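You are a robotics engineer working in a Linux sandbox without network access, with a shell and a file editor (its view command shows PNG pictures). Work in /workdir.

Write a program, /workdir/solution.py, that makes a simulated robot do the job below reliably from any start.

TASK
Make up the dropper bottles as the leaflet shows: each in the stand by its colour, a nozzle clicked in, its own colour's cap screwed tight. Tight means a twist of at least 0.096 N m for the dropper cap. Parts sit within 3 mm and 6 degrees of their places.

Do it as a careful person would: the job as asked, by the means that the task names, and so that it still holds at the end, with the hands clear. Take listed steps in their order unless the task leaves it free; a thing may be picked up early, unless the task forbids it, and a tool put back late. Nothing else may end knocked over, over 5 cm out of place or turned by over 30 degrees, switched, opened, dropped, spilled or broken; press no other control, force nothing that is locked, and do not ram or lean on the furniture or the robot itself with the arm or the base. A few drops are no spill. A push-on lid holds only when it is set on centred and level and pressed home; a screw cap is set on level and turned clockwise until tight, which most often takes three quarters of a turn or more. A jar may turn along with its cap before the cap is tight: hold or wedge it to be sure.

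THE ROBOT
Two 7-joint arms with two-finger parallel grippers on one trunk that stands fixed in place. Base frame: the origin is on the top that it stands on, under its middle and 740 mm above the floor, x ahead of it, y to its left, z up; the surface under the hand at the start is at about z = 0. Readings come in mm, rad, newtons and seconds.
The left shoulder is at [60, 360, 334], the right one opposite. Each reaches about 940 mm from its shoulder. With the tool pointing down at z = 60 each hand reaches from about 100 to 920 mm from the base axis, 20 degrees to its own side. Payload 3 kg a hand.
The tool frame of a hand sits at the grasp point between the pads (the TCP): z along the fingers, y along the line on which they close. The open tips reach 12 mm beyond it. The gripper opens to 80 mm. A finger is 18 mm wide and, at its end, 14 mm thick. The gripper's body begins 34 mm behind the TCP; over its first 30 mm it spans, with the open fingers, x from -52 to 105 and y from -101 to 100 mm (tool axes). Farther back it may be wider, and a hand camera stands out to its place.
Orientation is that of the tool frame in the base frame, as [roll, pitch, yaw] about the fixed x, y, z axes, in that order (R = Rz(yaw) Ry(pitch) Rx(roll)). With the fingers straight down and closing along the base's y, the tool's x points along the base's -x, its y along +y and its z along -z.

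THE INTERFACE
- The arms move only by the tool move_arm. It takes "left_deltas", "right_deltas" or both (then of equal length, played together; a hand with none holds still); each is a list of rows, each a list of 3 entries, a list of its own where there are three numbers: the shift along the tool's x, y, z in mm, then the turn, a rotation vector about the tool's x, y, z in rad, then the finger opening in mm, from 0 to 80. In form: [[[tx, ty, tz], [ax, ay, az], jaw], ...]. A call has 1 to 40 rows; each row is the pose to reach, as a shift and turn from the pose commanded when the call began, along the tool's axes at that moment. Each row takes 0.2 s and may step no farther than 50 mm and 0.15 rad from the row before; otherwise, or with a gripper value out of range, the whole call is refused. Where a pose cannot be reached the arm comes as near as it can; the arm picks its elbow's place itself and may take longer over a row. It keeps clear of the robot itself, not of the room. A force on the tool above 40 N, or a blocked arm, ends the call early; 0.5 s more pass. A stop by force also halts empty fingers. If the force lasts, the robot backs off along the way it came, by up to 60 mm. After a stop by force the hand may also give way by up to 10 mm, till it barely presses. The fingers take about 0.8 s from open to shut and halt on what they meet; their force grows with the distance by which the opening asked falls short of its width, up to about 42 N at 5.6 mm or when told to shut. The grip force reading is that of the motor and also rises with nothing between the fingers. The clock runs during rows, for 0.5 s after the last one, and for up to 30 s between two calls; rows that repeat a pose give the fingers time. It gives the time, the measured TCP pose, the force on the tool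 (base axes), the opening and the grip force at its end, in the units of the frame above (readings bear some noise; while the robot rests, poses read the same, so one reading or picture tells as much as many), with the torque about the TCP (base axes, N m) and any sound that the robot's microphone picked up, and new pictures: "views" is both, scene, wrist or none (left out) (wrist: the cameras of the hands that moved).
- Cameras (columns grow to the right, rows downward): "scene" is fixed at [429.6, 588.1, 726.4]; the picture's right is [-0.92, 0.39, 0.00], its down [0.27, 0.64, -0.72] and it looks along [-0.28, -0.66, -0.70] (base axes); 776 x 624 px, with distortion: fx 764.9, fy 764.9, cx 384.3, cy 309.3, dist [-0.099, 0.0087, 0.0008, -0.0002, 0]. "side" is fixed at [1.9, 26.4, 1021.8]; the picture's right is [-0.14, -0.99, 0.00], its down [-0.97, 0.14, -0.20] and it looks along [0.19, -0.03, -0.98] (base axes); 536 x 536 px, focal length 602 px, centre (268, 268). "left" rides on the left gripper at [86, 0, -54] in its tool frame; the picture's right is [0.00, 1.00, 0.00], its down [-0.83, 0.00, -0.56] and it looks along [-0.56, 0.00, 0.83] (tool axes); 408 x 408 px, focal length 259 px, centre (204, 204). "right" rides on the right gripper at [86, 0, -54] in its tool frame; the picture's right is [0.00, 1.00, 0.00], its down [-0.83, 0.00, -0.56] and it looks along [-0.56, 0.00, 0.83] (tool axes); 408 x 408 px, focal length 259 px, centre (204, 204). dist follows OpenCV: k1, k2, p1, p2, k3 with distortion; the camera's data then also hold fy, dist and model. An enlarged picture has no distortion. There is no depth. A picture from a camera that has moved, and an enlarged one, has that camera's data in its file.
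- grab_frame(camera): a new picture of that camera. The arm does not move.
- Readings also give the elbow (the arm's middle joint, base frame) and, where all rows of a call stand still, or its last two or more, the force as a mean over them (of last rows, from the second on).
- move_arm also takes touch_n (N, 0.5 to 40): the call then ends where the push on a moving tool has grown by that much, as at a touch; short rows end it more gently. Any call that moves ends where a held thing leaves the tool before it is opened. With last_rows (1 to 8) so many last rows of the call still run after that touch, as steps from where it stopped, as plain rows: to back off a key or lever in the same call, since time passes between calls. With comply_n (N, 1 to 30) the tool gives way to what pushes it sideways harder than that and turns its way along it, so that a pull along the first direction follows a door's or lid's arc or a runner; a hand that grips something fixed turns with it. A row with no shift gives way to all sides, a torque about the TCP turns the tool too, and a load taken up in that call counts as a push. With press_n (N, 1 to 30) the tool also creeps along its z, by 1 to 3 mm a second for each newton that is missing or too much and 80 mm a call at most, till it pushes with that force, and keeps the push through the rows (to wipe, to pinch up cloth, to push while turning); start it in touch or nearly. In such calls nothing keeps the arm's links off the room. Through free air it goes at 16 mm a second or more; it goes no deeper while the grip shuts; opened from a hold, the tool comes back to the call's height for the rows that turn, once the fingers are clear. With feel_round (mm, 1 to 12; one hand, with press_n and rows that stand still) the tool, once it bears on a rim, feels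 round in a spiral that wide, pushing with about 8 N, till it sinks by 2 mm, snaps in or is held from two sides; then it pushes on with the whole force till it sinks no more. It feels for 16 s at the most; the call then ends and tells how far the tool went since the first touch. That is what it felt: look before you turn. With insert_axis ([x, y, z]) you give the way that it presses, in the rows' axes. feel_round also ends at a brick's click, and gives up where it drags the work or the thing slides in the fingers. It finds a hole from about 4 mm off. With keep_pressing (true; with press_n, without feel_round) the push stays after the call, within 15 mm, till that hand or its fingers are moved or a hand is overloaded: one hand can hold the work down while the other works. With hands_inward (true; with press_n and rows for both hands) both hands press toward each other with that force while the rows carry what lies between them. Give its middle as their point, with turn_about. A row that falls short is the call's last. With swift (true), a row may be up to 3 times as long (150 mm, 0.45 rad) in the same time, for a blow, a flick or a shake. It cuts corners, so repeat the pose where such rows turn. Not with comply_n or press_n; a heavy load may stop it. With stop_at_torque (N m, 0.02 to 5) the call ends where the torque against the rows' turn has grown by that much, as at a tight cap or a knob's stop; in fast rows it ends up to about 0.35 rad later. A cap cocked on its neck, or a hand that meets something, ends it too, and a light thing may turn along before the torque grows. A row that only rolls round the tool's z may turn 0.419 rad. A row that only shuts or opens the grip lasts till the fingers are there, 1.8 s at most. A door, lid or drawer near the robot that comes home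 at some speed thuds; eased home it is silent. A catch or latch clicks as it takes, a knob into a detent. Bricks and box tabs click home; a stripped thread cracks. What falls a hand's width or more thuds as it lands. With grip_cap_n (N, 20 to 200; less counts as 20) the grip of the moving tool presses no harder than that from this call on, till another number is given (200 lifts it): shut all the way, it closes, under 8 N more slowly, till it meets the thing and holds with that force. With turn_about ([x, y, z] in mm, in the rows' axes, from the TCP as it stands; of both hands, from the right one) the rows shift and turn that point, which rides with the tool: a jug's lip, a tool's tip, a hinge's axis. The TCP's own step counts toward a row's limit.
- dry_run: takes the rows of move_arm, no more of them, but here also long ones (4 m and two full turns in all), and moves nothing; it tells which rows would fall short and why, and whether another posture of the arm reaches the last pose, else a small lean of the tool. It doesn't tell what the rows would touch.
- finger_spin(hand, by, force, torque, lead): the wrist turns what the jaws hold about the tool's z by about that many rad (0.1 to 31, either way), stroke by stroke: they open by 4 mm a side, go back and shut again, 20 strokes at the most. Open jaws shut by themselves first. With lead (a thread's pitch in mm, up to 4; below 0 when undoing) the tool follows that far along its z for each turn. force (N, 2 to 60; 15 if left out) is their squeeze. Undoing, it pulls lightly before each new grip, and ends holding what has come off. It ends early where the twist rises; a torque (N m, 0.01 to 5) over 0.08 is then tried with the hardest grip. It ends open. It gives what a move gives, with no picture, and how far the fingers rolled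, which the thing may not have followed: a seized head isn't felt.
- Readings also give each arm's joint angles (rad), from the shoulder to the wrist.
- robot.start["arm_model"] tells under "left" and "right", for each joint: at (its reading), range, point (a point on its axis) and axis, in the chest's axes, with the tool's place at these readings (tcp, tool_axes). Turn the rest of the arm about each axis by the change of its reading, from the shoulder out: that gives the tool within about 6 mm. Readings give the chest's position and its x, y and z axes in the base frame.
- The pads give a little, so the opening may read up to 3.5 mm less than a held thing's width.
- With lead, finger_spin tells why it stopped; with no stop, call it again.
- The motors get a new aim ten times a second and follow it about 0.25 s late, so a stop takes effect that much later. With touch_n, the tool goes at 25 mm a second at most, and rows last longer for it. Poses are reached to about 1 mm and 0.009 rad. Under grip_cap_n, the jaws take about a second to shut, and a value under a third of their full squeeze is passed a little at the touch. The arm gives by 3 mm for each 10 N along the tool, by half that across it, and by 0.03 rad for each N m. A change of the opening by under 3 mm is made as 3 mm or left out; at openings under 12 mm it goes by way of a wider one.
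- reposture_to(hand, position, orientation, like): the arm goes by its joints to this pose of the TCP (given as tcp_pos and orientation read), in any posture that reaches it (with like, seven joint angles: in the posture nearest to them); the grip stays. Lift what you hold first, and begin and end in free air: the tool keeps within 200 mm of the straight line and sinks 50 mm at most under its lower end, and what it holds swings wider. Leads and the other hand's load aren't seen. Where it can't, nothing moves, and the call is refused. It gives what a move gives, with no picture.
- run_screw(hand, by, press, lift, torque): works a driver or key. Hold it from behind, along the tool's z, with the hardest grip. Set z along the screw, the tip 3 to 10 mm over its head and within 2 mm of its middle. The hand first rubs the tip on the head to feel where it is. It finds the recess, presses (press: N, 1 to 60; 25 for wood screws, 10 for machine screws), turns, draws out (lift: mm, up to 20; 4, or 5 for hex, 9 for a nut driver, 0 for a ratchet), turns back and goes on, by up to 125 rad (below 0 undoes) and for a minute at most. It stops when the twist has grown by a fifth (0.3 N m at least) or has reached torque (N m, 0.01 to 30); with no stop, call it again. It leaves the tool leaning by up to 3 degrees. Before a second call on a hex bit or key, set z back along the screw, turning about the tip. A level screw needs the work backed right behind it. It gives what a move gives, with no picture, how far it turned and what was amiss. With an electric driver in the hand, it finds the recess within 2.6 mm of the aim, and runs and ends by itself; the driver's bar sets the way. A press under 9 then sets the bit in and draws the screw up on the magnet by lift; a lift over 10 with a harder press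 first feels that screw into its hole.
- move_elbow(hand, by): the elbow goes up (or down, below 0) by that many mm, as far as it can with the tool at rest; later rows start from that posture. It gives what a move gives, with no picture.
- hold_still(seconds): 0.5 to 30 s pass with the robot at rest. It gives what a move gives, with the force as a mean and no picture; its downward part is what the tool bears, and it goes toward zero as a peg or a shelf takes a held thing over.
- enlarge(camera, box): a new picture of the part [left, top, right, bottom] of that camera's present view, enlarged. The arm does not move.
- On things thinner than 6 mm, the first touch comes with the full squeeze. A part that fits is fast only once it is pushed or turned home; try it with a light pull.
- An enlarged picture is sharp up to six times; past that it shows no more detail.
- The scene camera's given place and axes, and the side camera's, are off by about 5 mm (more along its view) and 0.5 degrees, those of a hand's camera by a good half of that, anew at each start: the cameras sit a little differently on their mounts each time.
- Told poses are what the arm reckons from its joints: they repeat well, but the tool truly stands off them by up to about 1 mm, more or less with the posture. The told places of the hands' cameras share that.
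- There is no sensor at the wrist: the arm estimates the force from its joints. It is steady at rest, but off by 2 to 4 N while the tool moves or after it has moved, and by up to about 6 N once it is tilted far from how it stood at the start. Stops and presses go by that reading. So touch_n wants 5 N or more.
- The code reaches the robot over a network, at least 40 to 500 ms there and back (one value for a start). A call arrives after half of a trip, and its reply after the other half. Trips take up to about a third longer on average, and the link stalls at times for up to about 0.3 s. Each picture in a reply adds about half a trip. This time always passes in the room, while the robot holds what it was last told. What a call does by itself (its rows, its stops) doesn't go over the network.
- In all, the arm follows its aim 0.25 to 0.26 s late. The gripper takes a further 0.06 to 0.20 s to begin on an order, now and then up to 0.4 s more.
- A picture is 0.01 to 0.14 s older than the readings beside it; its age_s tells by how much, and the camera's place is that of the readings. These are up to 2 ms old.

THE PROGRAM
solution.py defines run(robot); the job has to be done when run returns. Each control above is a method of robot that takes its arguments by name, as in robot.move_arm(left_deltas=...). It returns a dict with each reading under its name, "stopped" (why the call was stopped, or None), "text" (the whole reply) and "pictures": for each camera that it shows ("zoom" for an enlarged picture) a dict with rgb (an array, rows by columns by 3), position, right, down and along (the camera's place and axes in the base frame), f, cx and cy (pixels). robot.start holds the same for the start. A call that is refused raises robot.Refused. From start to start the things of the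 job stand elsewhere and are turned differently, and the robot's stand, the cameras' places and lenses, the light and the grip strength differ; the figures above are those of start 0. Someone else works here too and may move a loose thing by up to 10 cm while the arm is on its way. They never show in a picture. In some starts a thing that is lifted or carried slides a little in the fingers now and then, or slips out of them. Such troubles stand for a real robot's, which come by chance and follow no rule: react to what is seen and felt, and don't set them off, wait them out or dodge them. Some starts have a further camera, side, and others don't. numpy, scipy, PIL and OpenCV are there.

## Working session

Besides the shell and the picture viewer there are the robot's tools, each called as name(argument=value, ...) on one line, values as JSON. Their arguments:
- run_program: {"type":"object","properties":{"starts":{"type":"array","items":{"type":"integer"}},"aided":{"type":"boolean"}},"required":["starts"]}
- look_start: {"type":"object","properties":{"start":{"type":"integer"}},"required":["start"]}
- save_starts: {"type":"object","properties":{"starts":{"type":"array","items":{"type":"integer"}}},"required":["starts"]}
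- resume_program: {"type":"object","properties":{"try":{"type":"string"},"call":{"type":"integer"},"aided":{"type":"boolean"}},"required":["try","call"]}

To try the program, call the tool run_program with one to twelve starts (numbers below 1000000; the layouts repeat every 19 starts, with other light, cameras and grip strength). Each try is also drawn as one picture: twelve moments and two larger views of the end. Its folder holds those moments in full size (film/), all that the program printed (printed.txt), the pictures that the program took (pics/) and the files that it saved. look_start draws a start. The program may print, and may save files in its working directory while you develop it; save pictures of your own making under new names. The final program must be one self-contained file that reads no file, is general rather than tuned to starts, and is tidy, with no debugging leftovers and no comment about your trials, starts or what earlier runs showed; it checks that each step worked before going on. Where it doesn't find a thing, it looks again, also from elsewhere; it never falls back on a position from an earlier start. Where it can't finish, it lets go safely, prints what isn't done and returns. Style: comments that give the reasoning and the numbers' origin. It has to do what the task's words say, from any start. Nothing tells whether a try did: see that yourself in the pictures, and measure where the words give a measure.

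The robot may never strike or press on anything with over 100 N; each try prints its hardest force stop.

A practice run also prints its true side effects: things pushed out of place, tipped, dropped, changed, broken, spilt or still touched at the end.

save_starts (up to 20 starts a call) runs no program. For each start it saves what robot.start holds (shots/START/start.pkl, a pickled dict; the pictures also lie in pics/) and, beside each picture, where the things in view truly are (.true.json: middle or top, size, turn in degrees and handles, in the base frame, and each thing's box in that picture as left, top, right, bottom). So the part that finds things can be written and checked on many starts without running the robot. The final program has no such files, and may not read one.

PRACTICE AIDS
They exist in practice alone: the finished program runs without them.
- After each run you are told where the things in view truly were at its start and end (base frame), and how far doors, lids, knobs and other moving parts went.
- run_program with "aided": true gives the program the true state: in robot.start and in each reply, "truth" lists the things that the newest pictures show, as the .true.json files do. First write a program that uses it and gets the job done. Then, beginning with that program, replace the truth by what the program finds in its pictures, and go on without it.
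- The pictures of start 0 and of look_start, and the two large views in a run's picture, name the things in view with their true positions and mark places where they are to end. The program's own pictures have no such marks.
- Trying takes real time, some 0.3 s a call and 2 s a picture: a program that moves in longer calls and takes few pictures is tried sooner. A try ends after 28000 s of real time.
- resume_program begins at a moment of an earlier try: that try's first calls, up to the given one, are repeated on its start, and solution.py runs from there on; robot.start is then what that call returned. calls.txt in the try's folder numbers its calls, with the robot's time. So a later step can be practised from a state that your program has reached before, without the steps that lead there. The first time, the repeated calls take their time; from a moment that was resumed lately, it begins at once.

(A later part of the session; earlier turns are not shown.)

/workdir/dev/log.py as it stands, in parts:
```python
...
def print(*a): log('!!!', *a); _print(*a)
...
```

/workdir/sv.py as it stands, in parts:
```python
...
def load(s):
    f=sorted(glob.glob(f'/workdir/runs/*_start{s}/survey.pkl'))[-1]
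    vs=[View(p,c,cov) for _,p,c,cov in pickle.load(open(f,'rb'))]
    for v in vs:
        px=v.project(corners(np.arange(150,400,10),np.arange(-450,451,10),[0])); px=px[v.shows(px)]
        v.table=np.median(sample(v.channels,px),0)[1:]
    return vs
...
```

```bash
cd /workdir && cat brief.py && cat dev/log.py && cut -c1-230 runs/039_start19/log.txt | tail -n 70
```

```text
import sys,re,glob
for d in sorted(sum((glob.glob(f'/workdir/runs/{a}*') for a in sys.argv[2:]),[])):
    try: L=open(d+'/log.txt').read().split('\n')
    except OSError: continue
    mode=sys.argv[1]; print('==',d.split('/')[-1]); out=''
    for l in L:
        if l.startswith('      '):
            if 'thud' in l or 'leant' in l or 'crack' in l: out+=' {'+' '.join(re.findall(r'thud|crack|leant[^\']*',l))+'}'
            continue
        if l.startswith('TAKE'): m=re.search(r't=(\d+) real=\d+ (.*?) at.*leans=(\w+) (\w+) (\w+) open=(\d+) cost=(\S+)',l); out+=f"\n{m[1]} {m[2]} {m[4][0]} {m[5]}{' L' if m[3]=='True' else ''} c{m[7]}"
        elif l.startswith('!!!'): out+='\n  '+l[:130]
        elif l.startswith('SURVEY'): out+='\n  SURVEY'
        elif l.startswith('   table'): out+=' missing'+l.split('missing')[1]
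        elif l.startswith('   close') and ('cap' in l or mode=='v'): out+=' w'+l.split('w=')[1].strip().replace('phase=','p').split(' off')[0]
        elif l.startswith('   twist'): m=re.search(r'turned=(\S+) w=(\S+) -> (\w+)',l); out+=f" T{m[1]}{'!' if m[3]=='True' else ''}"
        elif l.startswith('   look_at_cap'): out+=' z'+re.search(r'at=\[.*?([-\d.]+)\s*\]',l).group(1)[:4]+'m'+re.search(r'match=0?([\d.]+)',l).group(1)
        elif l.startswith(('PEEL','PUT_DOWN','RESUME')): out+=' '+l.split()[0]
        elif l.startswith(('END','Traceback')) or 'Error' in l: out+='\n'+l[:150]
        elif 'match=' in l and float(re.search(r'match=([\d.]+)',l).group(1))<.55: out+=' ('+' '.join(l.split()[:4]).replace('measure_','').replace('match=','')+')'
    prev=None; n=0
    for l in out.strip('\n').split('\n'):
        key=l.split(' ',1)[-1][:24]
        n=n+1 if key==prev else 0; prev=key
        if n<2: print(l)
        elif n==2: print('...')
import pickle, re, time as _time, sys as _sys, traceback
np.set_printoptions(precision=2, suppress=True, linewidth=170)
LOGF = open('log.txt', 'w'); _T0 = _time.time(); _print = print
def log(*a): _print(*a, file=LOGF, flush=True)
def print(*a): log('!!!', *a); _print(*a)
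def extra(reply):
    return [l for l in reply['text'].split('\n') if l and not l.startswith(('t:', 'left_', 'right_', 'chest', 'left joints', 'right joints', 'head pan'))]
_call = Arm.call
def call(self, control, **a):
    try: r = _call(self, control, **a)
    except Trouble as e: log('   X', self.name, control, e); raise
    h = self.name
    if control != 'hold_still' or extra(r):
        opt = {k: v for k, v in a.items() if not k.endswith('deltas') and k not in ('hand', 'position', 'orientation', 'like')}
        n = len(a.get(h + '_deltas', []))
        dq = np.abs(self.joints - a['like']).max() if 'like' in a else 0
        log(f"      {r['t']:.1f} {h[0]} {control} {n or ''} {opt or ''} p={r[h+'_tcp_pos']} F={r[h+'_contact_force']} Mz={r[h+'_moment'][2]} w={r[h+'_grip_width']}", f'DQ={dq:.2f}' if dq > .05 else '', extra(r) or "")
    return r
Arm.call = call
NDRAW = [0]; FITS = []; INSIDE = [0]
def draw(tag, views, shape=None, place=None, blocks=()):
    ims = []
    for v in views:
        im = v.rgb[..., ::-1].copy()
        if shape is not None:
            for p in outline(v, shape, place, blocks)[1]: cv2.circle(im, (int(round(p[0])), int(round(p[1]))), 1, (0, 255, 0), -1)
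        ims.append(im)
    NDRAW[0] += 1; cv2.imwrite(f'fit{NDRAW[0]:03d}_{tag}.jpg', np.hstack(ims)); return NDRAW[0]
_fit = fit
def fit(views, shape, place, spread=FLAT, reach=3., blocks=(), axes=np.eye(3)):
    r = _fit(views, shape, place, spread, reach, blocks, axes)
    if INSIDE[0] == 1: FITS.append((views, shape, place, spread, reach, blocks, axes, r))
    return r
def quiet(f):
    def g(*a, **k):
        old, INSIDE[0] = INSIDE[0], 2
        try: return f(*a, **k)
        finally: INSIDE[0] = old
    return g
identify = quiet(identify)
def slim(v): return (cv2.imencode('.png', v.rgb)[1], v.focal, v.centre, v.camera, v.covers, v.table)
def watch(name):
    f = getattr(Job, name)
    def g(self, *a, **k):
        old, INSIDE[0] = INSIDE[0], 1; FITS.clear()
        try: return f(self, *a, **k)
        finally:
            INSIDE[0] = old
            if FITS:
                views, shape, start, spread, reach, blocks, axes, (place, match) = max(FITS, key=lambda x: x[-1][1])
                kind = {id(s): n for n, s in [*SHAPES.items(), ('neck', NECK)]}[id(shape)]
                n = draw(f'{name[8:12]}_{kind}', views[-1:], shape, place, blocks); start = FITS[0][2]
                d = (carry(place, shape.middle) - carry(start, shape.middle)) @ axes; w = rotation_of(place @ inverse(start)) @ axes
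                log(f'   {name} {kind} #{n} match={match:.2f} fits={len(FITS)} d={d} w={w} at={place[:3, 3]}')
                pickle.dump((name, kind, [slim(v) for v in views], start, spread, reach, [(b.place, b.half, b.rounding) for b in blocks if isinstance(b, Block)], axes, place, match), open(f'fit{n:03d}.pkl', 'wb'))
                FITS.clear()
    setattr(Job, name, g)
for _n in ('measure_fixtures', 'measure_resting', 'measure_held', 'measure_seat', 'look_at_seat', 'look_at_cap'): watch(_n)
def trace(name, show):
    f = getattr(Job, name)
    def g(self, *a, **k):
        log(f"{name.upper()} t={self.arms[0].readings['t']:.0f} real={_time.time() - _T0:.0f}", show(self, *a)); r = f(self, *a, **k)
        if name in ('press', 'lower'): log('   ->', r)
        return r
    setattr(Job, name, g)
trace('take', lambda s, p, w: f'{p} at {p.middle} axis {p.axis} leans={p.leans} {w.arm.name} {w.grasp.use} open={w.grasp.opening:.0f} cost={w.cost:.1f}')
for _n in ('hand_over', 'put_in', 'screw'): trace(_n, lambda s, a, c, *r: f'{a.name} {c}')
for _n in ('put_down', 'press', 'lower', 'peel', 'check_hold'): trace(_n, lambda s, a, *r: a.name)
for _n in ('survey', 'clear', 'resume'): trace(_n, lambda s, *r: r)
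_close = Job.close
def close(self, arm, part, width):
    try: _close(self, arm, part, width)
    finally:
        ph = ''
        if str(part) == 'cap' and 'truth' in arm.readings:
            T = arm.robot.grab_frame(camera=arm.name)['truth']; c = [t for t in T if 'cap' in t['name'] and np.linalg.norm(t['centre'] - arm.tool[:3, 3]) < 25]
            if c: ph = f"phase={(np.degrees(np.arctan2(arm.tool[1, 0], arm.tool[0, 0])) - c[0]['yaw'] + 15) % 30 - 15:.1f} off={carry(inverse(arm.tool), c[0]['centre']).round(1)}"
        log(f'   close {arm.name} {part} w={arm.opening}', ph)
Job.close = close
_twist = Job.twist
def twist(self, arm, span, free):
    q = arm.joints[6]; r = _twist(self, arm, span, free); log(f'   twist span={span:.1f} free={free:.1f} turned={abs(arm.joints[6] - q):.2f} w={arm.opening} -> {r}'); return r
Job.twist = twist
_read = Table.read; NREAD = [0]
def read(self, views):
    NREAD[0] += 1; pickle.dump(([slim(v) for v in views], self.stage, self.dots), open(f'survey{NREAD[0]}.pkl', 'wb'))
    quiet(_read)(self, views)
    log('   table', self.dots, self.stand.place[:2, 3], [f'{p} {p.middle.round()} {"L" * p.leans}' for p in self.parts], 'missing', self.missing())
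Table.read = read
_search = Table.search
def search(self, views):
    quiet(_search)(self, views)
    log('   table searched', [f'{p} {p.middle.round()} {p.axis} {"L" * p.leans}' for p in self.parts], 'missing', self.missing())
Table.search = search
_run = run
def run(robot):
    pickle.dump(dict(robot.start, pictures=None), open('readings.pkl', 'wb'))
    try: _run(robot)
    except Exception: log(traceback.format_exc()); raise
    log('END', _time.time() - _T0)
      59.1 l move_arm 20  p=[408.4, 372.1, 577.9] F=[2.3, -0.4, -0.3] Mz=0.11 w=80.0  ['hardest press of base, trunk or arm so far: 79 N', 'stops so far: 1']
      60.6 l move_arm 5  p=[366.8, 399.5, 586.0] F=[1.2, -0.5, -0.6] Mz=0.01 w=80.0  ['hardest press of base, trunk or arm so far: 79 N', 'stops so far: 1']
!!! the left arm was stopped: stopped (left hand): the arm was blocked (hand on something outside); the commanded pose is now the measured one; looking again
CLEAR t=61 real=66 ()
      61.9 l reposture_to   p=[340.2, 400.3, 499.9] F=[0.1, -0.7, 1.0] Mz=0.2 w=80.0  ['hardest press of base, trunk or arm so far: 79 N', 'stops so far: 1']
SURVEY t=62 real=66 ()
      63.0 l reposture_to   p=[350.2, 360.1, 399.4] F=[0.6, 2.1, 0.8] Mz=0.31 w=80.0  ['hardest press of base, trunk or arm so far: 79 N', 'stops so far: 1']
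      63.7 l move_arm 1 {'grip_cap_n': 200} p=[350.1, 360.1, 399.9] F=[0.3, 1.8, 0.7] Mz=0.26 w=80.0  ['hardest press of base, trunk or arm so far: 79 N', 'stops so far: 1']
      64.8 l hold_still  {'seconds': 0.5} p=[349.6, 359.9, 400.2] F=[0.4, 1.9, 0.6] Mz=0.27 w=80.0  ['hardest press of base, trunk or arm so far: 79 N', 'stops so far: 1']
      66.8 l reposture_to   p=[352.9, 234.8, 482.1] F=[1.0, 1.4, -0.1] Mz=0.18 w=80.0  ['hardest press of base, trunk or arm so far: 79 N', 'stops so far: 1']
      68.3 l reposture_to   p=[350.0, 79.9, 400.1] F=[0.4, 0.8, 0.3] Mz=0.11 w=80.0  ['hardest press of base, trunk or arm so far: 79 N', 'stops so far: 1']
      69.0 l move_arm 1 {'grip_cap_n': 200} p=[349.9, 79.9, 400.0] F=[0.7, 0.7, 0.4] Mz=0.1 w=80.0  ['hardest press of base, trunk or arm so far: 79 N', 'stops so far: 1']
      70.1 l hold_still  {'seconds': 0.5} p=[350.0, 79.9, 400.0] F=[0.9, 0.7, 0.3] Mz=0.1 w=80.0  ['hardest press of base, trunk or arm so far: 79 N', 'stops so far: 1']
      72.9 l reposture_to   p=[339.6, 400.4, 499.8] F=[2.1, -0.1, 1.6] Mz=0.01 w=80.0  ['hardest press of base, trunk or arm so far: 79 N', 'stops so far: 1']
      74.1 r reposture_to   p=[350.3, -359.7, 399.7] F=[0.6, 0.0, 2.0] Mz=0.14 w=80.0  ['hardest press of base, trunk or arm so far: 79 N', 'stops so far: 1']
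      74.9 r move_arm 1 {'grip_cap_n': 200} p=[350.3, -360.0, 400.1] F=[0.4, -0.3, 1.8] Mz=0.14 w=80.0  ['hardest press of base, trunk or arm so far: 79 N', 'stops so far: 1']
      75.9 r hold_still  {'seconds': 0.5} p=[350.3, -360.0, 400.2] F=[0.4, -0.3, 1.7] Mz=0.14 w=80.0  ['hardest press of base, trunk or arm so far: 79 N', 'stops so far: 1']
      78.4 r reposture_to   p=[349.3, -79.1, 400.5] F=[1.2, 1.5, 1.2] Mz=0.17 w=80.0  ['hardest press of base, trunk or arm so far: 79 N', 'stops so far: 1']
      79.2 r move_arm 1 {'grip_cap_n': 200} p=[349.8, -80.1, 400.0] F=[0.7, 1.0, 0.9] Mz=0.18 w=80.0  ['hardest press of base, trunk or arm so far: 79 N', 'stops so far: 1']
      80.2 r hold_still  {'seconds': 0.5} p=[349.8, -80.1, 399.9] F=[0.7, 1.0, 0.8] Mz=0.18 w=80.0  ['hardest press of base, trunk or arm so far: 79 N', 'stops so far: 1']
      83.1 r reposture_to   p=[340.0, -400.1, 500.2] F=[0.6, 1.9, 1.7] Mz=0.05 w=80.0  ['hardest press of base, trunk or arm so far: 79 N', 'stops so far: 1']
   table ('red', 'yellow', 'blue') [170.71  26.83] ['red cap [ 356. -293.   12.] ', 'nozzle [326. -87.   6.] ', 'nozzle [ 366. -227.    6.] ', 'blue bottle [237. 222.  38.] ', 'yellow cap [ 257. -365.   13.] ', 'nozzle [ 137. -169
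TAKE t=83 real=97 yellow cap at [ 257.   -364.88   12.67] axis [ 0.33 -0.94 -0.  ] leans=False left move open=44 cost=2.9
!!! there is no free way for the left arm; planning anew
CLEAR t=83 real=98 ()
TAKE t=83 real=101 yellow cap at [ 257.   -364.88   12.67] axis [ 0.33 -0.94 -0.  ] leans=False left move open=55 cost=3.3
!!! there is no free way for the left arm; planning anew
CLEAR t=83 real=102 ()
TAKE t=83 real=105 yellow cap at [ 257.   -364.88   12.67] axis [ 0.33 -0.94 -0.  ] leans=False left move open=40 cost=3.5
      103.8 l reposture_to   p=[339.9, 400.2, 499.6] F=[2.7, -0.3, 1.1] Mz=0.03 w=80.0  ['hardest press of base, trunk or arm so far: 79 N', 'stops so far: 1']
   X left reposture_to the left arm refuses: it found no way there; nothing moved
      105.8 l reposture_to   p=[530.7, 44.4, 395.1] F=[-0.6, -0.8, 0.8] Mz=0.06 w=80.0 DQ=0.12 ['hardest press of base, trunk or arm so far: 79 N', 'stops so far: 1']
   X left reposture_to the left arm refuses: it found no way there; nothing moved
      108.0 l reposture_to   p=[451.5, -196.8, 275.9] F=[2.8, 0.6, 0.9] Mz=0.16 w=80.0  ['hardest press of base, trunk or arm so far: 79 N', 'stops so far: 1']
   X left reposture_to the left arm refuses: it found no way there; nothing moved
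      109.1 l reposture_to   p=[361.2, -297.7, 202.2] F=[1.1, 1.1, 0.9] Mz=0.09 w=80.0  ['hardest press of base, trunk or arm so far: 79 N', 'stops so far: 1']
   X left reposture_to the left arm refuses: it found no way there; nothing moved
      113.3 l move_arm 9  p=[257.5, -364.9, 128.6] F=[2.7, 1.0, 1.3] Mz=0.11 w=80.0  ['hardest press of base, trunk or arm so far: 79 N', 'stops so far: 1']
   X left reposture_to the left arm refuses: it found no way there; nothing moved
      114.3 l move_arm 2  p=[257.2, -364.7, 114.6] F=[0.7, 1.1, 0.9] Mz=0.22 w=80.0  ["left hand out of reach, approached as far as the arm can: row 2 (row 2: the arm would meet the robot's body; short by 7.0 mm and 0.0 rad)", 'ha
      115.4 l move_arm 1 {'grip_cap_n': 200} p=[256.9, -364.6, 114.2] F=[0.9, 1.2, 0.7] Mz=0.22 w=40.0  ['hardest press of base, trunk or arm so far: 79 N', 'stops so far: 1']
      116.5 l hold_still  {'seconds': 0.5} p=[256.8, -364.7, 114.2] F=[0.8, 1.3, 0.5] Mz=0.22 w=40.0  ['hardest press of base, trunk or arm so far: 79 N', 'stops so far: 1']
      117.2 l move_arm 1 {'touch_n': 10.0} p=[256.6, -364.7, 113.2] F=[1.1, 0.7, 0.8] Mz=0.23 w=40.0  ["left hand out of reach, approached as far as the arm can: row 1 (row 1: the arm would meet the robot's body; short by 7.0 mm a
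      118.3 l hold_still  {'seconds': 0.5} p=[256.7, -364.7, 113.3] F=[1.3, 0.7, 0.9] Mz=0.23 w=40.0  ['hardest press of base, trunk or arm so far: 79 N', 'stops so far: 1']
   measure_resting cap #1 match=0.77 fits=1 d=[ 1.14 -1.66 -0.24] w=[ 0.   -0.    0.01] at=[ 258.14 -366.54   12.43]
      119.3 l move_arm 3 {'touch_n': 10.0} p=[256.7, -364.7, 113.3] F=[1.3, 0.7, 0.9] Mz=0.24 w=40.0  ["left hand out of reach, approached as far as the arm can: row 1 (row 1: the arm would meet the robot's body; short by 17.0 mm 
!!! the left arm fell short by 52 mm and 0.02 rad; planning anew
CLEAR t=119 real=119 ()
      120.1 l move_arm 1  p=[256.6, -364.7, 114.6] F=[1.1, 1.3, 0.4] Mz=0.22 w=40.0  ['hardest press of base, trunk or arm so far: 79 N', 'stops so far: 1']
!!! there is no free way for the left arm; looking again
CLEAR t=120 real=121 ()
!!! there is no free way for the left arm; looking again
CLEAR t=120 real=121 ()
!!! there is no free way for the left arm; looking again
CLEAR t=120 real=122 ()
!!! there is no free way for the left arm; looking again
CLEAR t=120 real=123 ()
!!! there is no free way for the left arm; looking again
CLEAR t=120 real=124 ()
!!! there is no free way for the left arm; looking again
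CLEAR t=120 real=125 ()
!!! there is no free way for the left arm; looking again
CLEAR t=120 real=126 ()
!!! there is no free way for the left arm
CLEAR t=120 real=127 ()
!!! there is no free way for the left arm
CLEAR t=120 real=127 ()
!!! there is no free way for the left arm
!!! Not done: red bottle, red nozzle, red cap, yellow bottle, yellow nozzle, yellow cap, blue bottle, blue nozzle, blue cap
END 128.1835572719574
```

View /workdir/runs/039_start19/film.png

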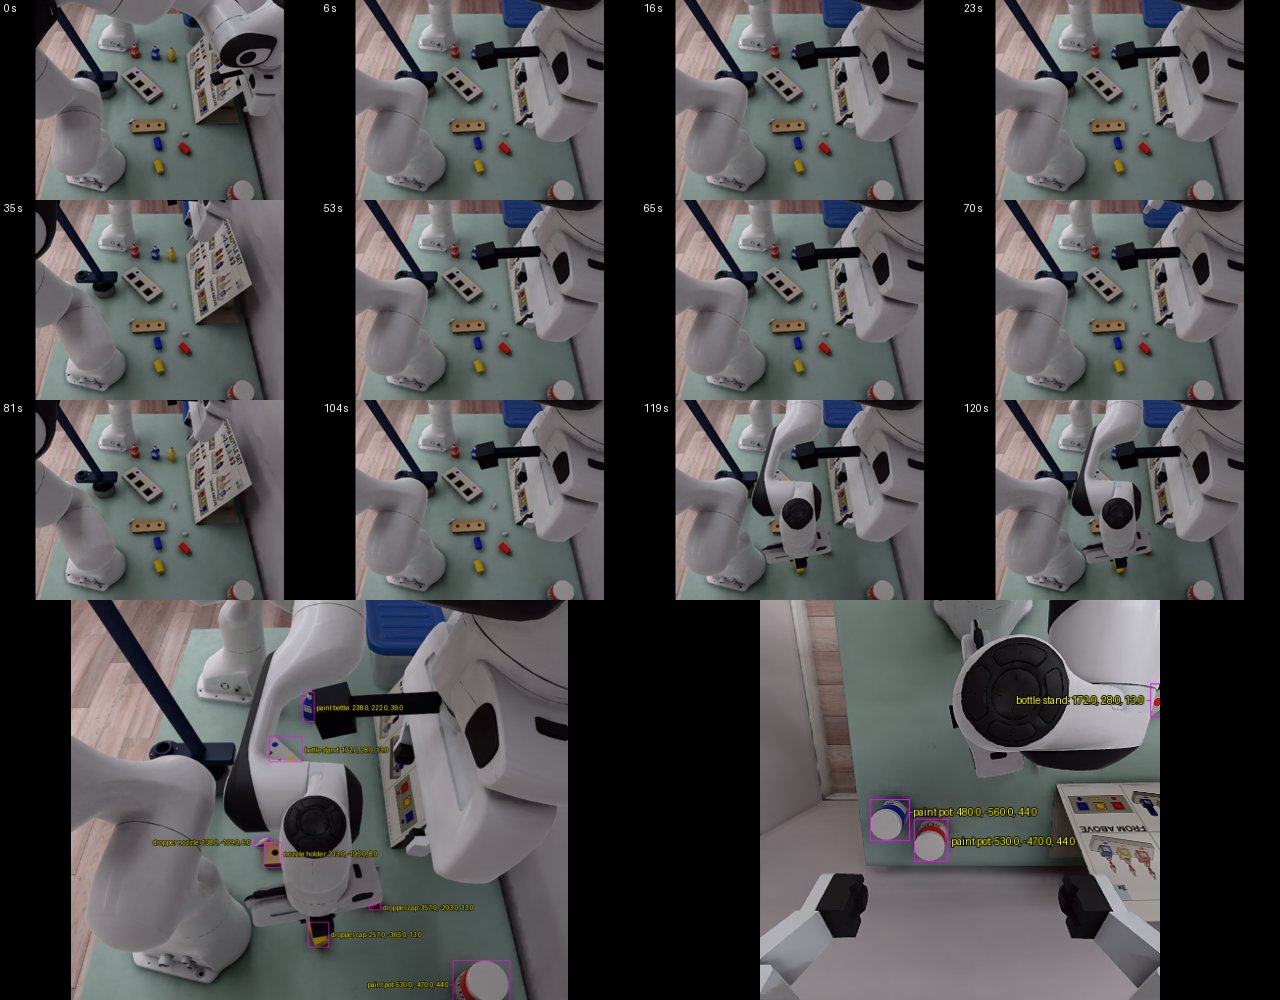

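```bash
cd /workdir && grep -v hold_still runs/039_start19/log.txt | cut -c1-330 | head -n 42 | tail -n 22; grep -l "hardest press" runs/*/log.txt; grep -h "hardest press" runs/03[0-9]*/log.txt | grep -o "so far: [0-9]* N" | sort | uniq -c
```

```text
   table ('red', 'yellow', 'blue') [170.54  26.87] ['blue cap [ 252. -272.   13.] ', 'nozzle [ 366. -227.    6.] ', 'red cap [ 356. -293.   12.] ', 'nozzle [326. -87.   6.] ', 'yellow cap [ 257. -365.   13.] ', 'blue bottle [237. 222.  38.] ', 'nozzle [ 137. -169.    7.] ', 'red bottle [128. 237.  39.] ', 'yellow bottle [321. 21
TAKE t=38 real=58 yellow cap at [ 257.   -364.88   12.67] axis [ 0.33 -0.94 -0.  ] leans=False left move open=44 cost=2.7
      52.5 l reposture_to   p=[366.6, 399.8, 586.6] F=[0.0, 0.5, -1.0] Mz=0.03 w=80.0  
   X left reposture_to the left arm refuses: it found no way there; nothing moved
      54.5 l reposture_to   p=[532.7, 202.0, 509.7] F=[0.7, 2.0, 0.0] Mz=0.05 w=80.0 DQ=0.29 ['the left wrist leant on something, up to 81 N', 'hardest press of base, trunk or arm so far: 79 N', 'stops so far: 1', 'stopped (left hand): the arm was blocked (hand on something outside); the commanded pose is now the measured one']
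      59.1 l move_arm 20  p=[408.4, 372.1, 577.9] F=[2.3, -0.4, -0.3] Mz=0.11 w=80.0  ['hardest press of base, trunk or arm so far: 79 N', 'stops so far: 1']
      60.6 l move_arm 5  p=[366.8, 399.5, 586.0] F=[1.2, -0.5, -0.6] Mz=0.01 w=80.0  ['hardest press of base, trunk or arm so far: 79 N', 'stops so far: 1']
!!! the left arm was stopped: stopped (left hand): the arm was blocked (hand on something outside); the commanded pose is now the measured one; looking again
CLEAR t=61 real=66 ()
      61.9 l reposture_to   p=[340.2, 400.3, 499.9] F=[0.1, -0.7, 1.0] Mz=0.2 w=80.0  ['hardest press of base, trunk or arm so far: 79 N', 'stops so far: 1']
SURVEY t=62 real=66 ()
      63.0 l reposture_to   p=[350.2, 360.1, 399.4] F=[0.6, 2.1, 0.8] Mz=0.31 w=80.0  ['hardest press of base, trunk or arm so far: 79 N', 'stops so far: 1']
      63.7 l move_arm 1 {'grip_cap_n': 200} p=[350.1, 360.1, 399.9] F=[0.3, 1.8, 0.7] Mz=0.26 w=80.0  ['hardest press of base, trunk or arm so far: 79 N', 'stops so far: 1']
      66.8 l reposture_to   p=[352.9, 234.8, 482.1] F=[1.0, 1.4, -0.1] Mz=0.18 w=80.0  ['hardest press of base, trunk or arm so far: 79 N', 'stops so far: 1']
      68.3 l reposture_to   p=[350.0, 79.9, 400.1] F=[0.4, 0.8, 0.3] Mz=0.11 w=80.0  ['hardest press of base, trunk or arm so far: 79 N', 'stops so far: 1']
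      69.0 l move_arm 1 {'grip_cap_n': 200} p=[349.9, 79.9, 400.0] F=[0.7, 0.7, 0.4] Mz=0.1 w=80.0  ['hardest press of base, trunk or arm so far: 79 N', 'stops so far: 1']
      72.9 l reposture_to   p=[339.6, 400.4, 499.8] F=[2.1, -0.1, 1.6] Mz=0.01 w=80.0  ['hardest press of base, trunk or arm so far: 79 N', 'stops so far: 1']
      74.1 r reposture_to   p=[350.3, -359.7, 399.7] F=[0.6, 0.0, 2.0] Mz=0.14 w=80.0  ['hardest press of base, trunk or arm so far: 79 N', 'stops so far: 1']
      74.9 r move_arm 1 {'grip_cap_n': 200} p=[350.3, -360.0, 400.1] F=[0.4, -0.3, 1.8] Mz=0.14 w=80.0  ['hardest press of base, trunk or arm so far: 79 N', 'stops so far: 1']
      78.4 r reposture_to   p=[349.3, -79.1, 400.5] F=[1.2, 1.5, 1.2] Mz=0.17 w=80.0  ['hardest press of base, trunk or arm so far: 79 N', 'stops so far: 1']
      79.2 r move_arm 1 {'grip_cap_n': 200} p=[349.8, -80.1, 400.0] F=[0.7, 1.0, 0.9] Mz=0.18 w=80.0  ['hardest press of base, trunk or arm so far: 79 N', 'stops so far: 1']
      83.1 r reposture_to   p=[340.0, -400.1, 500.2] F=[0.6, 1.9, 1.7] Mz=0.05 w=80.0  ['hardest press of base, trunk or arm so far: 79 N', 'stops so far: 1']
runs/020_start1/log.txt
runs/039_start19/log.txt
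     31 so far: 79 N
```

```bash
cd /workdir && cat src/p5*.py
```

```text
# ---------------------------------------------------------------- finding things on the table

CELL = 3.       # side of a cell in the plan of the table
MATCH = 0.55    # the least score of a part: true ones reach 0.6 to 0.95, chance likenesses seldom 0.5
PLAN = np.stack(np.meshgrid(np.arange(0, 760, CELL), np.arange(-660, 661, CELL), [0.], indexing='ij'), -1)[:, :, 0]


def plans(views, colour, height):
    """Each view's likeness map laid on the plan at that height; masked where the view does not show it."""
    layers = []
    for view in views:
        pixels = view.project(PLAN + (0, 0, height))
        layers.append(np.ma.array(sample(cv2.blur(view.likeness(colour), (5, 5)), pixels), mask=~view.shows(pixels)))
    return np.ma.stack(layers)


def oblong(plan, half, angles):
    """Where an oblong with these half sides stands out most from a rim round it: the contrast, and its pose."""
    reach = int(np.hypot(*half) / CELL) + 8
    cells = CELL * corners(*[np.arange(-reach, reach + 1)] * 2, [0]).reshape(2 * reach + 1, -1, 3)
    best = -1, None
    for angle in angles:
        distance = Block(turn(Z * angle), (*half, 1000)).distance(cells)
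        inner, rim = (distance < -2) & (distance > -16), (distance > 3) & (distance < 15)
        scores = cv2.filter2D(plan.astype(np.float32), -1, inner / inner.sum() - rim / rim.sum())
        if scores.max() > best[0]:
            best = scores.max(), shift(*PLAN.reshape(-1, 3)[scores.argmax()]) @ turn(Z * angle)
    return best


def covered(blocks, margin):
    """The cells of the plan that lie under these blocks or within the margin of them."""
    cells = np.zeros(PLAN.shape[:2], bool)
    for block in blocks:
        cells |= block.distance(PLAN + (0, 0, block.place[2, 3])) < margin
    return cells


def peaks(plan, free, count):
    """The plan's clearest spots of a part's size among the free cells. Stripes of 57 mm or more are none."""
    plan = cv2.GaussianBlur(plan.astype(np.float32), (0, 0), 4 / CELL)
    plan = plan - np.maximum(*(cv2.morphologyEx(plan, cv2.MORPH_OPEN, np.ones(line)) for line in ((1, 25), (25, 1))))
    tops = (plan == cv2.dilate(plan, np.ones((9, 9)))) & (plan > 0.12) & free
    return PLAN[tops][np.argsort(-plan[tops])[:count]]


class Clutter:
    """Whatever else is not bare table, as columns as high as the storage box (159 mm); used like a block."""
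    HEIGHT = 165.

    def __init__(self, views, known):
        """known: the cells of things that are accounted for. Patches under 57 mm wide are left out: they are parts."""
        lid = plans(views, 'blue', self.HEIGHT - 15).min(0)
        unseen = np.ma.getmaskarray(lid) & (PLAN[..., 0] > 400)
        cells = ((plans(views, 'any', 0).min(0).filled(1) > 0.4) & ~known | unseen).astype(np.uint8)
        cells = cv2.morphologyEx(cells, cv2.MORPH_OPEN, cv2.getStructuringElement(cv2.MORPH_ELLIPSE, (19, 19)))
        # The table shows through the box's walls, so the box counts by the outline of its lid, glare and all.
        lid = cv2.dilate((lid.filled(0) > 0.2).astype(np.uint8), np.ones((5, 5)))
        for patch in cv2.findContours(lid, cv2.RETR_EXTERNAL, cv2.CHAIN_APPROX_SIMPLE)[0]:
            if cv2.contourArea(cv2.convexHull(patch)) > (80 / CELL) ** 2:
                cv2.fillConvexPoly(cells, cv2.convexHull(patch), 1)
        self.distances = CELL * cv2.distanceTransform(1 - cells, cv2.DIST_L2, 5)

    def distance(self, points):
        cells = np.round((points[..., :2] - PLAN[0, 0, :2]) / CELL).astype(int).clip(0, np.array(PLAN.shape[:2]) - 1)
        return np.hypot(self.distances[cells[..., 0], cells[..., 1]], np.maximum(points[..., 2] - self.HEIGHT, 0))


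def find_leaflet(views):
    """The leaflet, from the strip of table that it hides. It faces the robot; the blue lid is no part of it."""
    plan = (plans(views, 'any', 0) - plans(views, 'blue', 0)).min(0).filled(0) * (np.abs(PLAN[..., 1]) < 540)
    contrast, place = oblong(plan, (100, LEAFLET_HALF), np.radians(np.arange(-24, 25, 1.5)))
    if contrast < 0.3:
        raise Trouble('the leaflet is not to be seen')
    place, _ = fit(views, LEAFLET, place @ shift(-100), reach=12)
    return Thing('leaflet', fit(views, LEAFLET, place, reach=4)[0])


def tints(views, points):
    """For each colour, how much of it the views show at these points."""
    shown = [(view, view.project(points)[view.shows(view.project(points))]) for view in views]
    return np.array([np.concatenate([[0]] + [sample(view.likeness(colour), pixels) for view, pixels in shown
                                             if len(pixels)]).mean() for colour in COLOURS])


def find_stand(views, free, known=None):
    """The stand, and the colours of its dots along its x. Its oblong fits two ways round; the dots tell which."""
    plan = (plans(views, 'any', STAND_HEIGHT) - plans(views, 'wood', STAND_HEIGHT)).min(0).filled(0) * free
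    contrast, place = oblong(plan, STAND_HALF, np.radians(np.arange(0, 180, 3)))
    ways = []
    for way in (place, place @ turn(Z * np.pi)):
        way, _ = fit(views, STAND, way, reach=6)
        dots = np.array([tints(views, carry(way, ring(4, STAND_HEIGHT) + (k * PITCH, DOT_Y, 0))) for k in (-1, 0, 1)])
        ways += [(dots[range(3), [COLOURS.index(colour) for colour in order]].min(), order, way)
                 for order in ([known] if known else itertools.permutations(COLOURS))]
    tint, order, place = max(ways, key=first)
    if contrast < 0.4 or tint < 0.15:
        raise Trouble('the stand with its three dots is not to be seen')
    return Thing('stand', fit(views, STAND, place)[0]), order


def find_holder(views, free):
    contrast, place = oblong(plans(views, 'wood', HOLDER_HEIGHT).mean(0).filled(0) * free, HOLDER_HALF,
                             np.radians(np.arange(0, 180, 4)))
    return Thing('holder', fit(views, HOLDER, place, reach=5)[0]) if contrast > 0.4 else None


def attitudes(kind, spot, things, fallen):
    """The ways in which a part may rest near a spot: lists of poses, each with whether it leans.

    Small parts may lean on the stand or the holder; one that has fallen may lean on anything.
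    """
    around, up = np.arange(24) * np.pi / 12, np.pi / 2
    gaps = [(thing.blocks()[0].distance(np.r_[spot[:2], 8]), thing) for thing in things if thing.kind not in STEPS]
    levels = [round(2 * thing.middle[2]) for gap, thing in gaps if gap < 0] + [0] * all(gap > -12 for gap, _ in gaps)
    ways = []
    for level in levels:
        turns = {'bottle': ((around[:6], up), (around, 0)), 'cap': ((around[:12], 0), ([0], up)),
                 'nozzle': ((around, NOZZLE_RISE), ([0], up))}[kind]
        ways += [([resting(kind, spot, level, azimuth, rise) for azimuth in azimuths], False) for azimuths, rise in turns]
    if kind == 'nozzle' and HOLDER_HEIGHT in levels:
        ways[1] = [resting(kind, spot, HOLDER_HEIGHT - PLUG_LENGTH, 0, up)], False      # its plug in a hole
    if kind == 'bottle' and STAND_HEIGHT in levels:
        ways.append(([resting(kind, spot, POCKET_FLOOR, azimuth, up) for azimuth in around[:6]], False))
    if fallen or any(-12 < gap < SHAPES[kind].radius for gap, _ in gaps):
        rises = (-0.5, -0.2, 0.2, 0.5, 1.1) if kind == 'bottle' else (-0.7, 0.2, 0.6)
        ways += [([resting(kind, spot, level, azimuth, rise) for azimuth in around], True)
                 for rise in rises for level in (levels if fallen else [0])]
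    return ways


def spread_of(thing):
    """How far a resting part may be off its guessed pose: x, y, z and the turns about them."""
    if thing.leans:
        return 30, 30, 5, 0.4, 0.4, 1
    return 30, 30, 0.3, 0.005, 0.005, float(thing.kind == 'bottle' or abs(thing.axis[2]) < 0.9)


def matches(view, thing, places, radius):
    """A part's best matches in the view, by area. A bottle's labels and neck are white, but so may be what is behind."""
    maps = [view.likeness(thing.colour or ('bright' if thing.middle[2] > STAND_HEIGHT else 'white'))]
    if thing.kind == 'bottle':
        maps.append(np.maximum(maps[0], view.likeness('white')))
    return max((sweep(view, likeness, thing.shape, places, radius) for likeness in maps), key=lambda found: found[0][0])


def seen_in(views, thing, blocks):
    """The views that show most of a part, those that look most steeply on it first."""
    points = thing.points[::13]
    good = [view for view in views if (view.shows(view.project(points)) & ~view.hidden(points, blocks)).mean() > 0.7]
    return sorted(good, key=lambda view: -unit(view.eye - thing.middle)[2])


def score(views, thing, blocks):
    """From 0 to 1, the mean of how well a part's area and its outline match the views."""
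    area = np.mean([matches(view, thing, [thing.place], 0)[0][0] for view in views])
    return (area + support(views, thing.shape, thing.place, blocks)) / 2


def refit(views, thing, blocks):
    """A resting part fitted anew. One that was taken to lean, but turns out to lie flat, is laid flat."""
    place, _ = fit(views, thing.shape, thing.place, spread_of(thing), 4, blocks)
    thing = Thing(thing.kind, place, thing.colour, thing.leans)
    flat = thing.laid_flat()
    if thing.leans and angle_between(flat.axis, thing.axis) < 0.12 and abs(flat.middle[2] - thing.middle[2]) < 2:
        return refit(views, flat, blocks)
    return thing


def identify(views, kind, colour, spot, things, radius=14, fallen=False):
    """The best score of such a part near the spot, and the part. Leaning is rare, so it has to match better."""
    blocks = blocks_of(things)
    best = 0, None
    for places, leans in attitudes(kind, spot, things, fallen):
        if leans and best[0] > 0.8:
            break
        guess = Thing(kind, places[0], colour, leans)
        shown = seen_in(views, guess, blocks if not leans else ())[:3]
        for match, place in matches(shown[0], guess, places, radius)[:2] if shown else ():
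            if match > 0.3:
                thing = refit(shown, Thing(kind, place, colour, leans), blocks)
                upright = thing.axis[2] > 0.99      # only so can it be within another thing: in a hole or a pocket
                if upright or clearance(thing.points[None], blocks)[0] > -3:
                    best = max(best, (score(shown, thing, blocks) - 0.04 * thing.leans, thing), key=first)
    return best


def right_way_round(views, cap):
    """A cap's pose with its z toward the closed end: inside its rim the open end is darker by a fifth or more."""
    votes = 0
    for view, end in itertools.product(views, (-1, 1)):
        rim, bore = (view.project(carry(cap.place, ring(radius, end * CAP_HALF))) for radius in (11, 4))
        facing = end * cap.axis @ unit(view.eye - cap.middle - end * CAP_HALF * cap.axis)
        if facing > 0.15 and view.shows(rim).all():
            rim, bore = (np.log(np.median(sample(view.rgb, pixels).max(1)) + 8.) for pixels in (rim, bore))
            votes -= end * facing ** 2 * np.clip(rim - bore - 0.2, -0.2, 0.2)
    return cap.place @ turn(Y * np.pi) if votes < 0 else cap.place


def find_parts(views, free, things, wanted, level=0, fallen=False):
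    """The loose parts on a level: for each (kind, colour) in wanted the best match that overlaps no other part."""
    found, known = [], [thing for thing in things if thing.kind in STEPS]
    solid = plans(views, 'any', level + 14).min(0).filled(0)
    for colour in COLOURS:
        for spot in peaks(solid * plans(views, colour, level + 14).mean(0).filled(0), free, 4):
            found += [identify(views, kind, colour, spot, things, fallen=fallen) for kind in ('bottle', 'cap')
                      if (kind, colour) in wanted]
    if ('nozzle', None) in wanted:
        layers = [plans(views, 'bright' if level else 'white', level + height) for height in (8, 22)]
        white = np.max([layer.mean(0).filled(0) for layer in layers], 0)
        free = free & ~covered(blocks_of(known + [thing for match, thing in found if match > MATCH]), 4)
        found += [identify(views, 'nozzle', None, spot, things, fallen=fallen) for spot in peaks(white, free, 12)]
    parts, wanted = [], list(wanted)
    for match, thing in sorted(found, key=first, reverse=True):
        if (match > MATCH and (thing.kind, thing.colour) in wanted
                and all(block.distance(thing.middle) > 3 for block in blocks_of(known + parts))):
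            wanted.remove((thing.kind, thing.colour))
            if thing.kind == 'cap':
                thing.place = right_way_round(views, thing)
            parts.append(thing)
    return parts


# Height of each part's origin over the table when it is in place. A tight cap's rim is 12.8 mm under the mouth.
MOUTH = POCKET_FLOOR + BOTTLE_HEIGHT
SEAT_HEIGHT = {'bottle': POCKET_FLOOR, 'nozzle': MOUTH, 'cap': MOUTH - 12.8 + CAP_HALF}
# The robot's mast, which leans back, with its foot and bracket; and the mounting plates of the arms.
ROBOT = [post(shift(z=100) @ turn(-0.15 * Y), 24, 0, 1000), post(shift(), 54, 0, 75), Block(shift(-20, 0, 86), (96, 31, 19)),
         Block(shift(20, 360), (85, 98, 25), 30), Block(shift(20, -360), (85, 98, 25), 30)]


class Table:
    """What is where, and how many of the steps each colour has had."""

    def __init__(self):
        self.leaflet = self.clutter = self.stand = self.holder = self.dots = self.free = None
        self.parts, self.bumps = [], []
        self.stage = dict.fromkeys(COLOURS, 0)

    @property
    def fixtures(self):
        return [thing for thing in (self.stand, self.holder) if thing]

    def seat(self, kind, colour):
        return self.stand.place @ shift((self.dots.index(colour) - 1) * PITCH, POCKET_Y, SEAT_HEIGHT[kind])

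    def things(self, *but):
        """All things on the table, but for these and for those in the pockets of these colours."""
        fitted = [Thing(kind, self.seat(kind, colour), colour) for colour in COLOURS if colour not in but
                  for kind in STEPS[:self.stage[colour]]]
        return [thing for thing in self.fixtures + fitted + self.parts if thing not in but]

    def blocks(self, *but):
        seen = [self.clutter] + blocks_of([self.leaflet] + self.things(*but)) if self.leaflet else []
        return ROBOT + self.bumps + seen

    def filled(self, kind):
        """The table as it will be when all parts of that kind are in place, without the loose parts."""
        table = copy.copy(self)
        table.parts, table.stage = [], {colour: max(done, STEPS.index(kind) + 1) for colour, done in self.stage.items()}
        return table

    def takers(self, part):
        """The colours that still need this part."""
        return [colour for colour in COLOURS if part.colour in (colour, None) and part.kind in STEPS[self.stage[colour]:]]

    def wanted(self):
        return [(kind, None if kind == 'nozzle' else colour) for colour in COLOURS for kind in STEPS[self.stage[colour]:]]

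    def missing(self):
        """The parts that are still needed, but have not been found."""
        return list(Counter(self.wanted()) - Counter((part.kind, part.colour) for part in self.parts))

    def read(self, views):
        """Take everything anew from views of the whole table."""
        leaflet = find_leaflet(views)
        behind = covered([Block(leaflet.place @ shift(200), (200, LEAFLET_HALF, 1))], 8)
        robot = covered(ROBOT[1:] + BASES, 4)
        free = ~behind & ~robot & (PLAN[..., 0] < leaflet.place[0, 3] + 200)
        self.stand, self.dots = find_stand(views, free, self.dots)
        self.holder = find_holder(views, free)
        self.leaflet, self.clutter = leaflet, Clutter(views, behind | robot | covered(blocks_of(self.fixtures), 8))
        self.free = free & (self.clutter.distances > 9) & ~covered(self.stand.blocks(), 2)
        before, self.parts = self.parts, []
        self.parts = find_parts(views, self.free, self.things(), self.wanted())
        for k, part in enumerate(self.parts):   # what has not moved keeps its pose, which may come from a closer look
            for old in before:
                along = part.axis @ old.axis
                if (str(old) == str(part) and np.linalg.norm(old.middle - part.middle) < 2.5
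                        and (abs(along) if part.kind == 'cap' else along) > 0.99):
                    self.parts[k] = old

    def search(self, views):
        """Look for missing parts where they may have fallen: on the stand, or leaning on other things."""
        for level, free in ((STAND_HEIGHT, covered(self.stand.blocks(), 2)), (0, self.free)):
            self.parts += find_parts(views, free, self.things(), self.missing(), level, True)
```

```bash
cd /workdir && ls runs/039_start19 runs/039_start19/film; grep -n "reposture" runs/039_start19/calls.txt | sed -n 7,12p | cut -c1-420; grep -h "leant" runs/0*/log.txt | cut -c1-260; python - <<'EOF'
import json,glob
for s in range(19):
    fs=glob.glob(f'/workdir/shots/{s}/pics/*.true.json')
    d={}
    for f in fs:
        J=json.load(open(f))
        for t in (J if isinstance(J,list) else J.get('things',J)):
            n=t['name']
            if any(k in n for k in('leaflet','storage')): d[n]=(t.get('middle') or t.get('centre'),t.get('size'))
    print(s,d)
EOF
```

```text
runs/039_start19:
calls.txt
film
film.png
fit001.pkl
fit001_rest_cap.jpg
log.txt
pics
printed.txt
readings.pkl
solution.py
survey1.pkl
survey2.pkl

runs/039_start19/film:
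00_0s.png
01_6s.png
02_16s.png
03_23s.png
04_35s.png
05_53s.png
06_65s.png
07_70s.png
08_81s.png
09_104s.png
10_119s.png
11_120s.png
59:59 33.8 s reposture_to
72:72 38.4 s reposture_to
73:73 52.5 s reposture_to
74:74 54.5 s reposture_to
77:77 61.9 s reposture_to
78:78 63.0 s reposture_to
      978.3 r move_arm 40 {'stop_at_torque': 0.3, 'press_n': 16} p=[344.1, 35.1, 110.3] F=[-0.4, 0.1, 0.7] Mz=-0.2 w=26.0  ["right hand out of reach, approached as far as the arm can: row 3 (row 3: the arm would meet the robot's body; short by 0.0 mm and 0.035
      1592.7 r move_arm 24 {'stop_at_torque': 0.3, 'press_n': 6} p=[387.1, 83.3, 110.2] F=[-0.4, 0.9, 1.1] Mz=-0.1 w=25.3  ["right hand out of reach, approached as far as the arm can: row 6 (row 6: the arm would meet the robot's body; short by 0.0 mm and 0.087
      54.5 l reposture_to   p=[532.7, 202.0, 509.7] F=[0.7, 2.0, 0.0] Mz=0.05 w=80.0 DQ=0.29 ['the left wrist leant on something, up to 81 N', 'hardest press of base, trunk or arm so far: 79 N', 'stops so far: 1', 'stopped (left hand): the arm was blocked (han
0 {'dropper leaflet': ([503.0, 30.0, 133.0], [420.0, 193.0, 265.0]), 'storage box': ([495.0, 460.0, 76.0], [311.0, 211.0, 152.0])}
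1 {'dropper leaflet': ([587.0, -85.0, 133.0], [420.0, 193.0, 265.0]), 'storage box': ([595.0, 460.0, 76.0], [311.0, 211.0, 152.0])}
2 {'dropper leaflet': ([599.0, 19.0, 133.0], [420.0, 193.0, 265.0]), 'storage box': ([595.0, 460.0, 76.0], [311.0, 211.0, 152.0])}
3 {'dropper leaflet': ([549.0, -19.0, 133.0], [420.0, 193.0, 265.0]), 'storage box': ([595.0, 460.0, 76.0], [311.0, 211.0, 152.0])}
4 {'dropper leaflet': ([536.0, 71.0, 133.0], [420.0, 193.0, 265.0])}
5 {'dropper leaflet': ([561.0, 140.0, 133.0], [420.0, 193.0, 265.0]), 'storage box': ([595.0, 560.0, 76.0], [311.0, 211.0, 152.0])}
6 {'dropper leaflet': ([609.0, 6.0, 133.0], [420.0, 193.0, 265.0]), 'storage box': ([595.0, 460.0, 76.0], [311.0, 211.0, 152.0])}
7 {'dropper leaflet': ([566.0, 70.0, 133.0], [420.0, 193.0, 265.0]), 'storage box': ([595.0, 460.0, 76.0], [311.0, 211.0, 152.0])}
8 {'dropper leaflet': ([592.0, 145.0, 133.0], [420.0, 193.0, 265.0]), 'storage box': ([595.0, 560.0, 76.0], [311.0, 211.0, 152.0])}
9 {'storage box': ([595.0, 460.0, 76.0], [311.0, 211.0, 152.0]), 'dropper leaflet': ([589.0, 44.0, 133.0], [420.0, 193.0, 265.0])}
10 {'dropper leaflet': ([608.0, -112.0, 133.0], [420.0, 193.0, 265.0]), 'storage box': ([595.0, 460.0, 76.0], [311.0, 211.0, 152.0])}
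11 {'dropper leaflet': ([604.0, -15.0, 133.0], [420.0, 193.0, 265.0]), 'storage box': ([595.0, 410.0, 76.0], [311.0, 211.0, 152.0])}
12 {'dropper leaflet': ([610.0, 79.0, 133.0], [420.0, 193.0, 265.0]), 'storage box': ([595.0, 560.0, 76.0], [311.0, 211.0, 152.0])}
13 {'dropper leaflet': ([590.0, -45.0, 133.0], [420.0, 193.0, 265.0]), 'storage box': ([595.0, 460.0, 76.0], [311.0, 211.0, 152.0])}
14 {'dropper leaflet': ([563.0, -108.0, 133.0], [420.0, 193.0, 265.0])}
15 {'dropper leaflet': ([601.0, 198.0, 133.0], [420.0, 193.0, 265.0]), 'storage box': ([595.0, 660.0, 76.0], [311.0, 211.0, 152.0])}
16 {'dropper leaflet': ([545.0, 122.0, 133.0], [420.0, 193.0, 265.0]), 'storage box': ([545.0, 560.0, 76.0], [311.0, 211.0, 152.0])}
17 {'dropper leaflet': ([584.0, -38.0, 133.0], [420.0, 193.0, 265.0]), 'storage box': ([595.0, 460.0, 76.0], [311.0, 211.0, 152.0])}
18 {'dropper leaflet': ([606.0, -122.0, 133.0], [420.0, 193.0, 265.0]), 'storage box': ([595.0, 410.0, 76.0], [311.0, 211.0, 152.0])}
```

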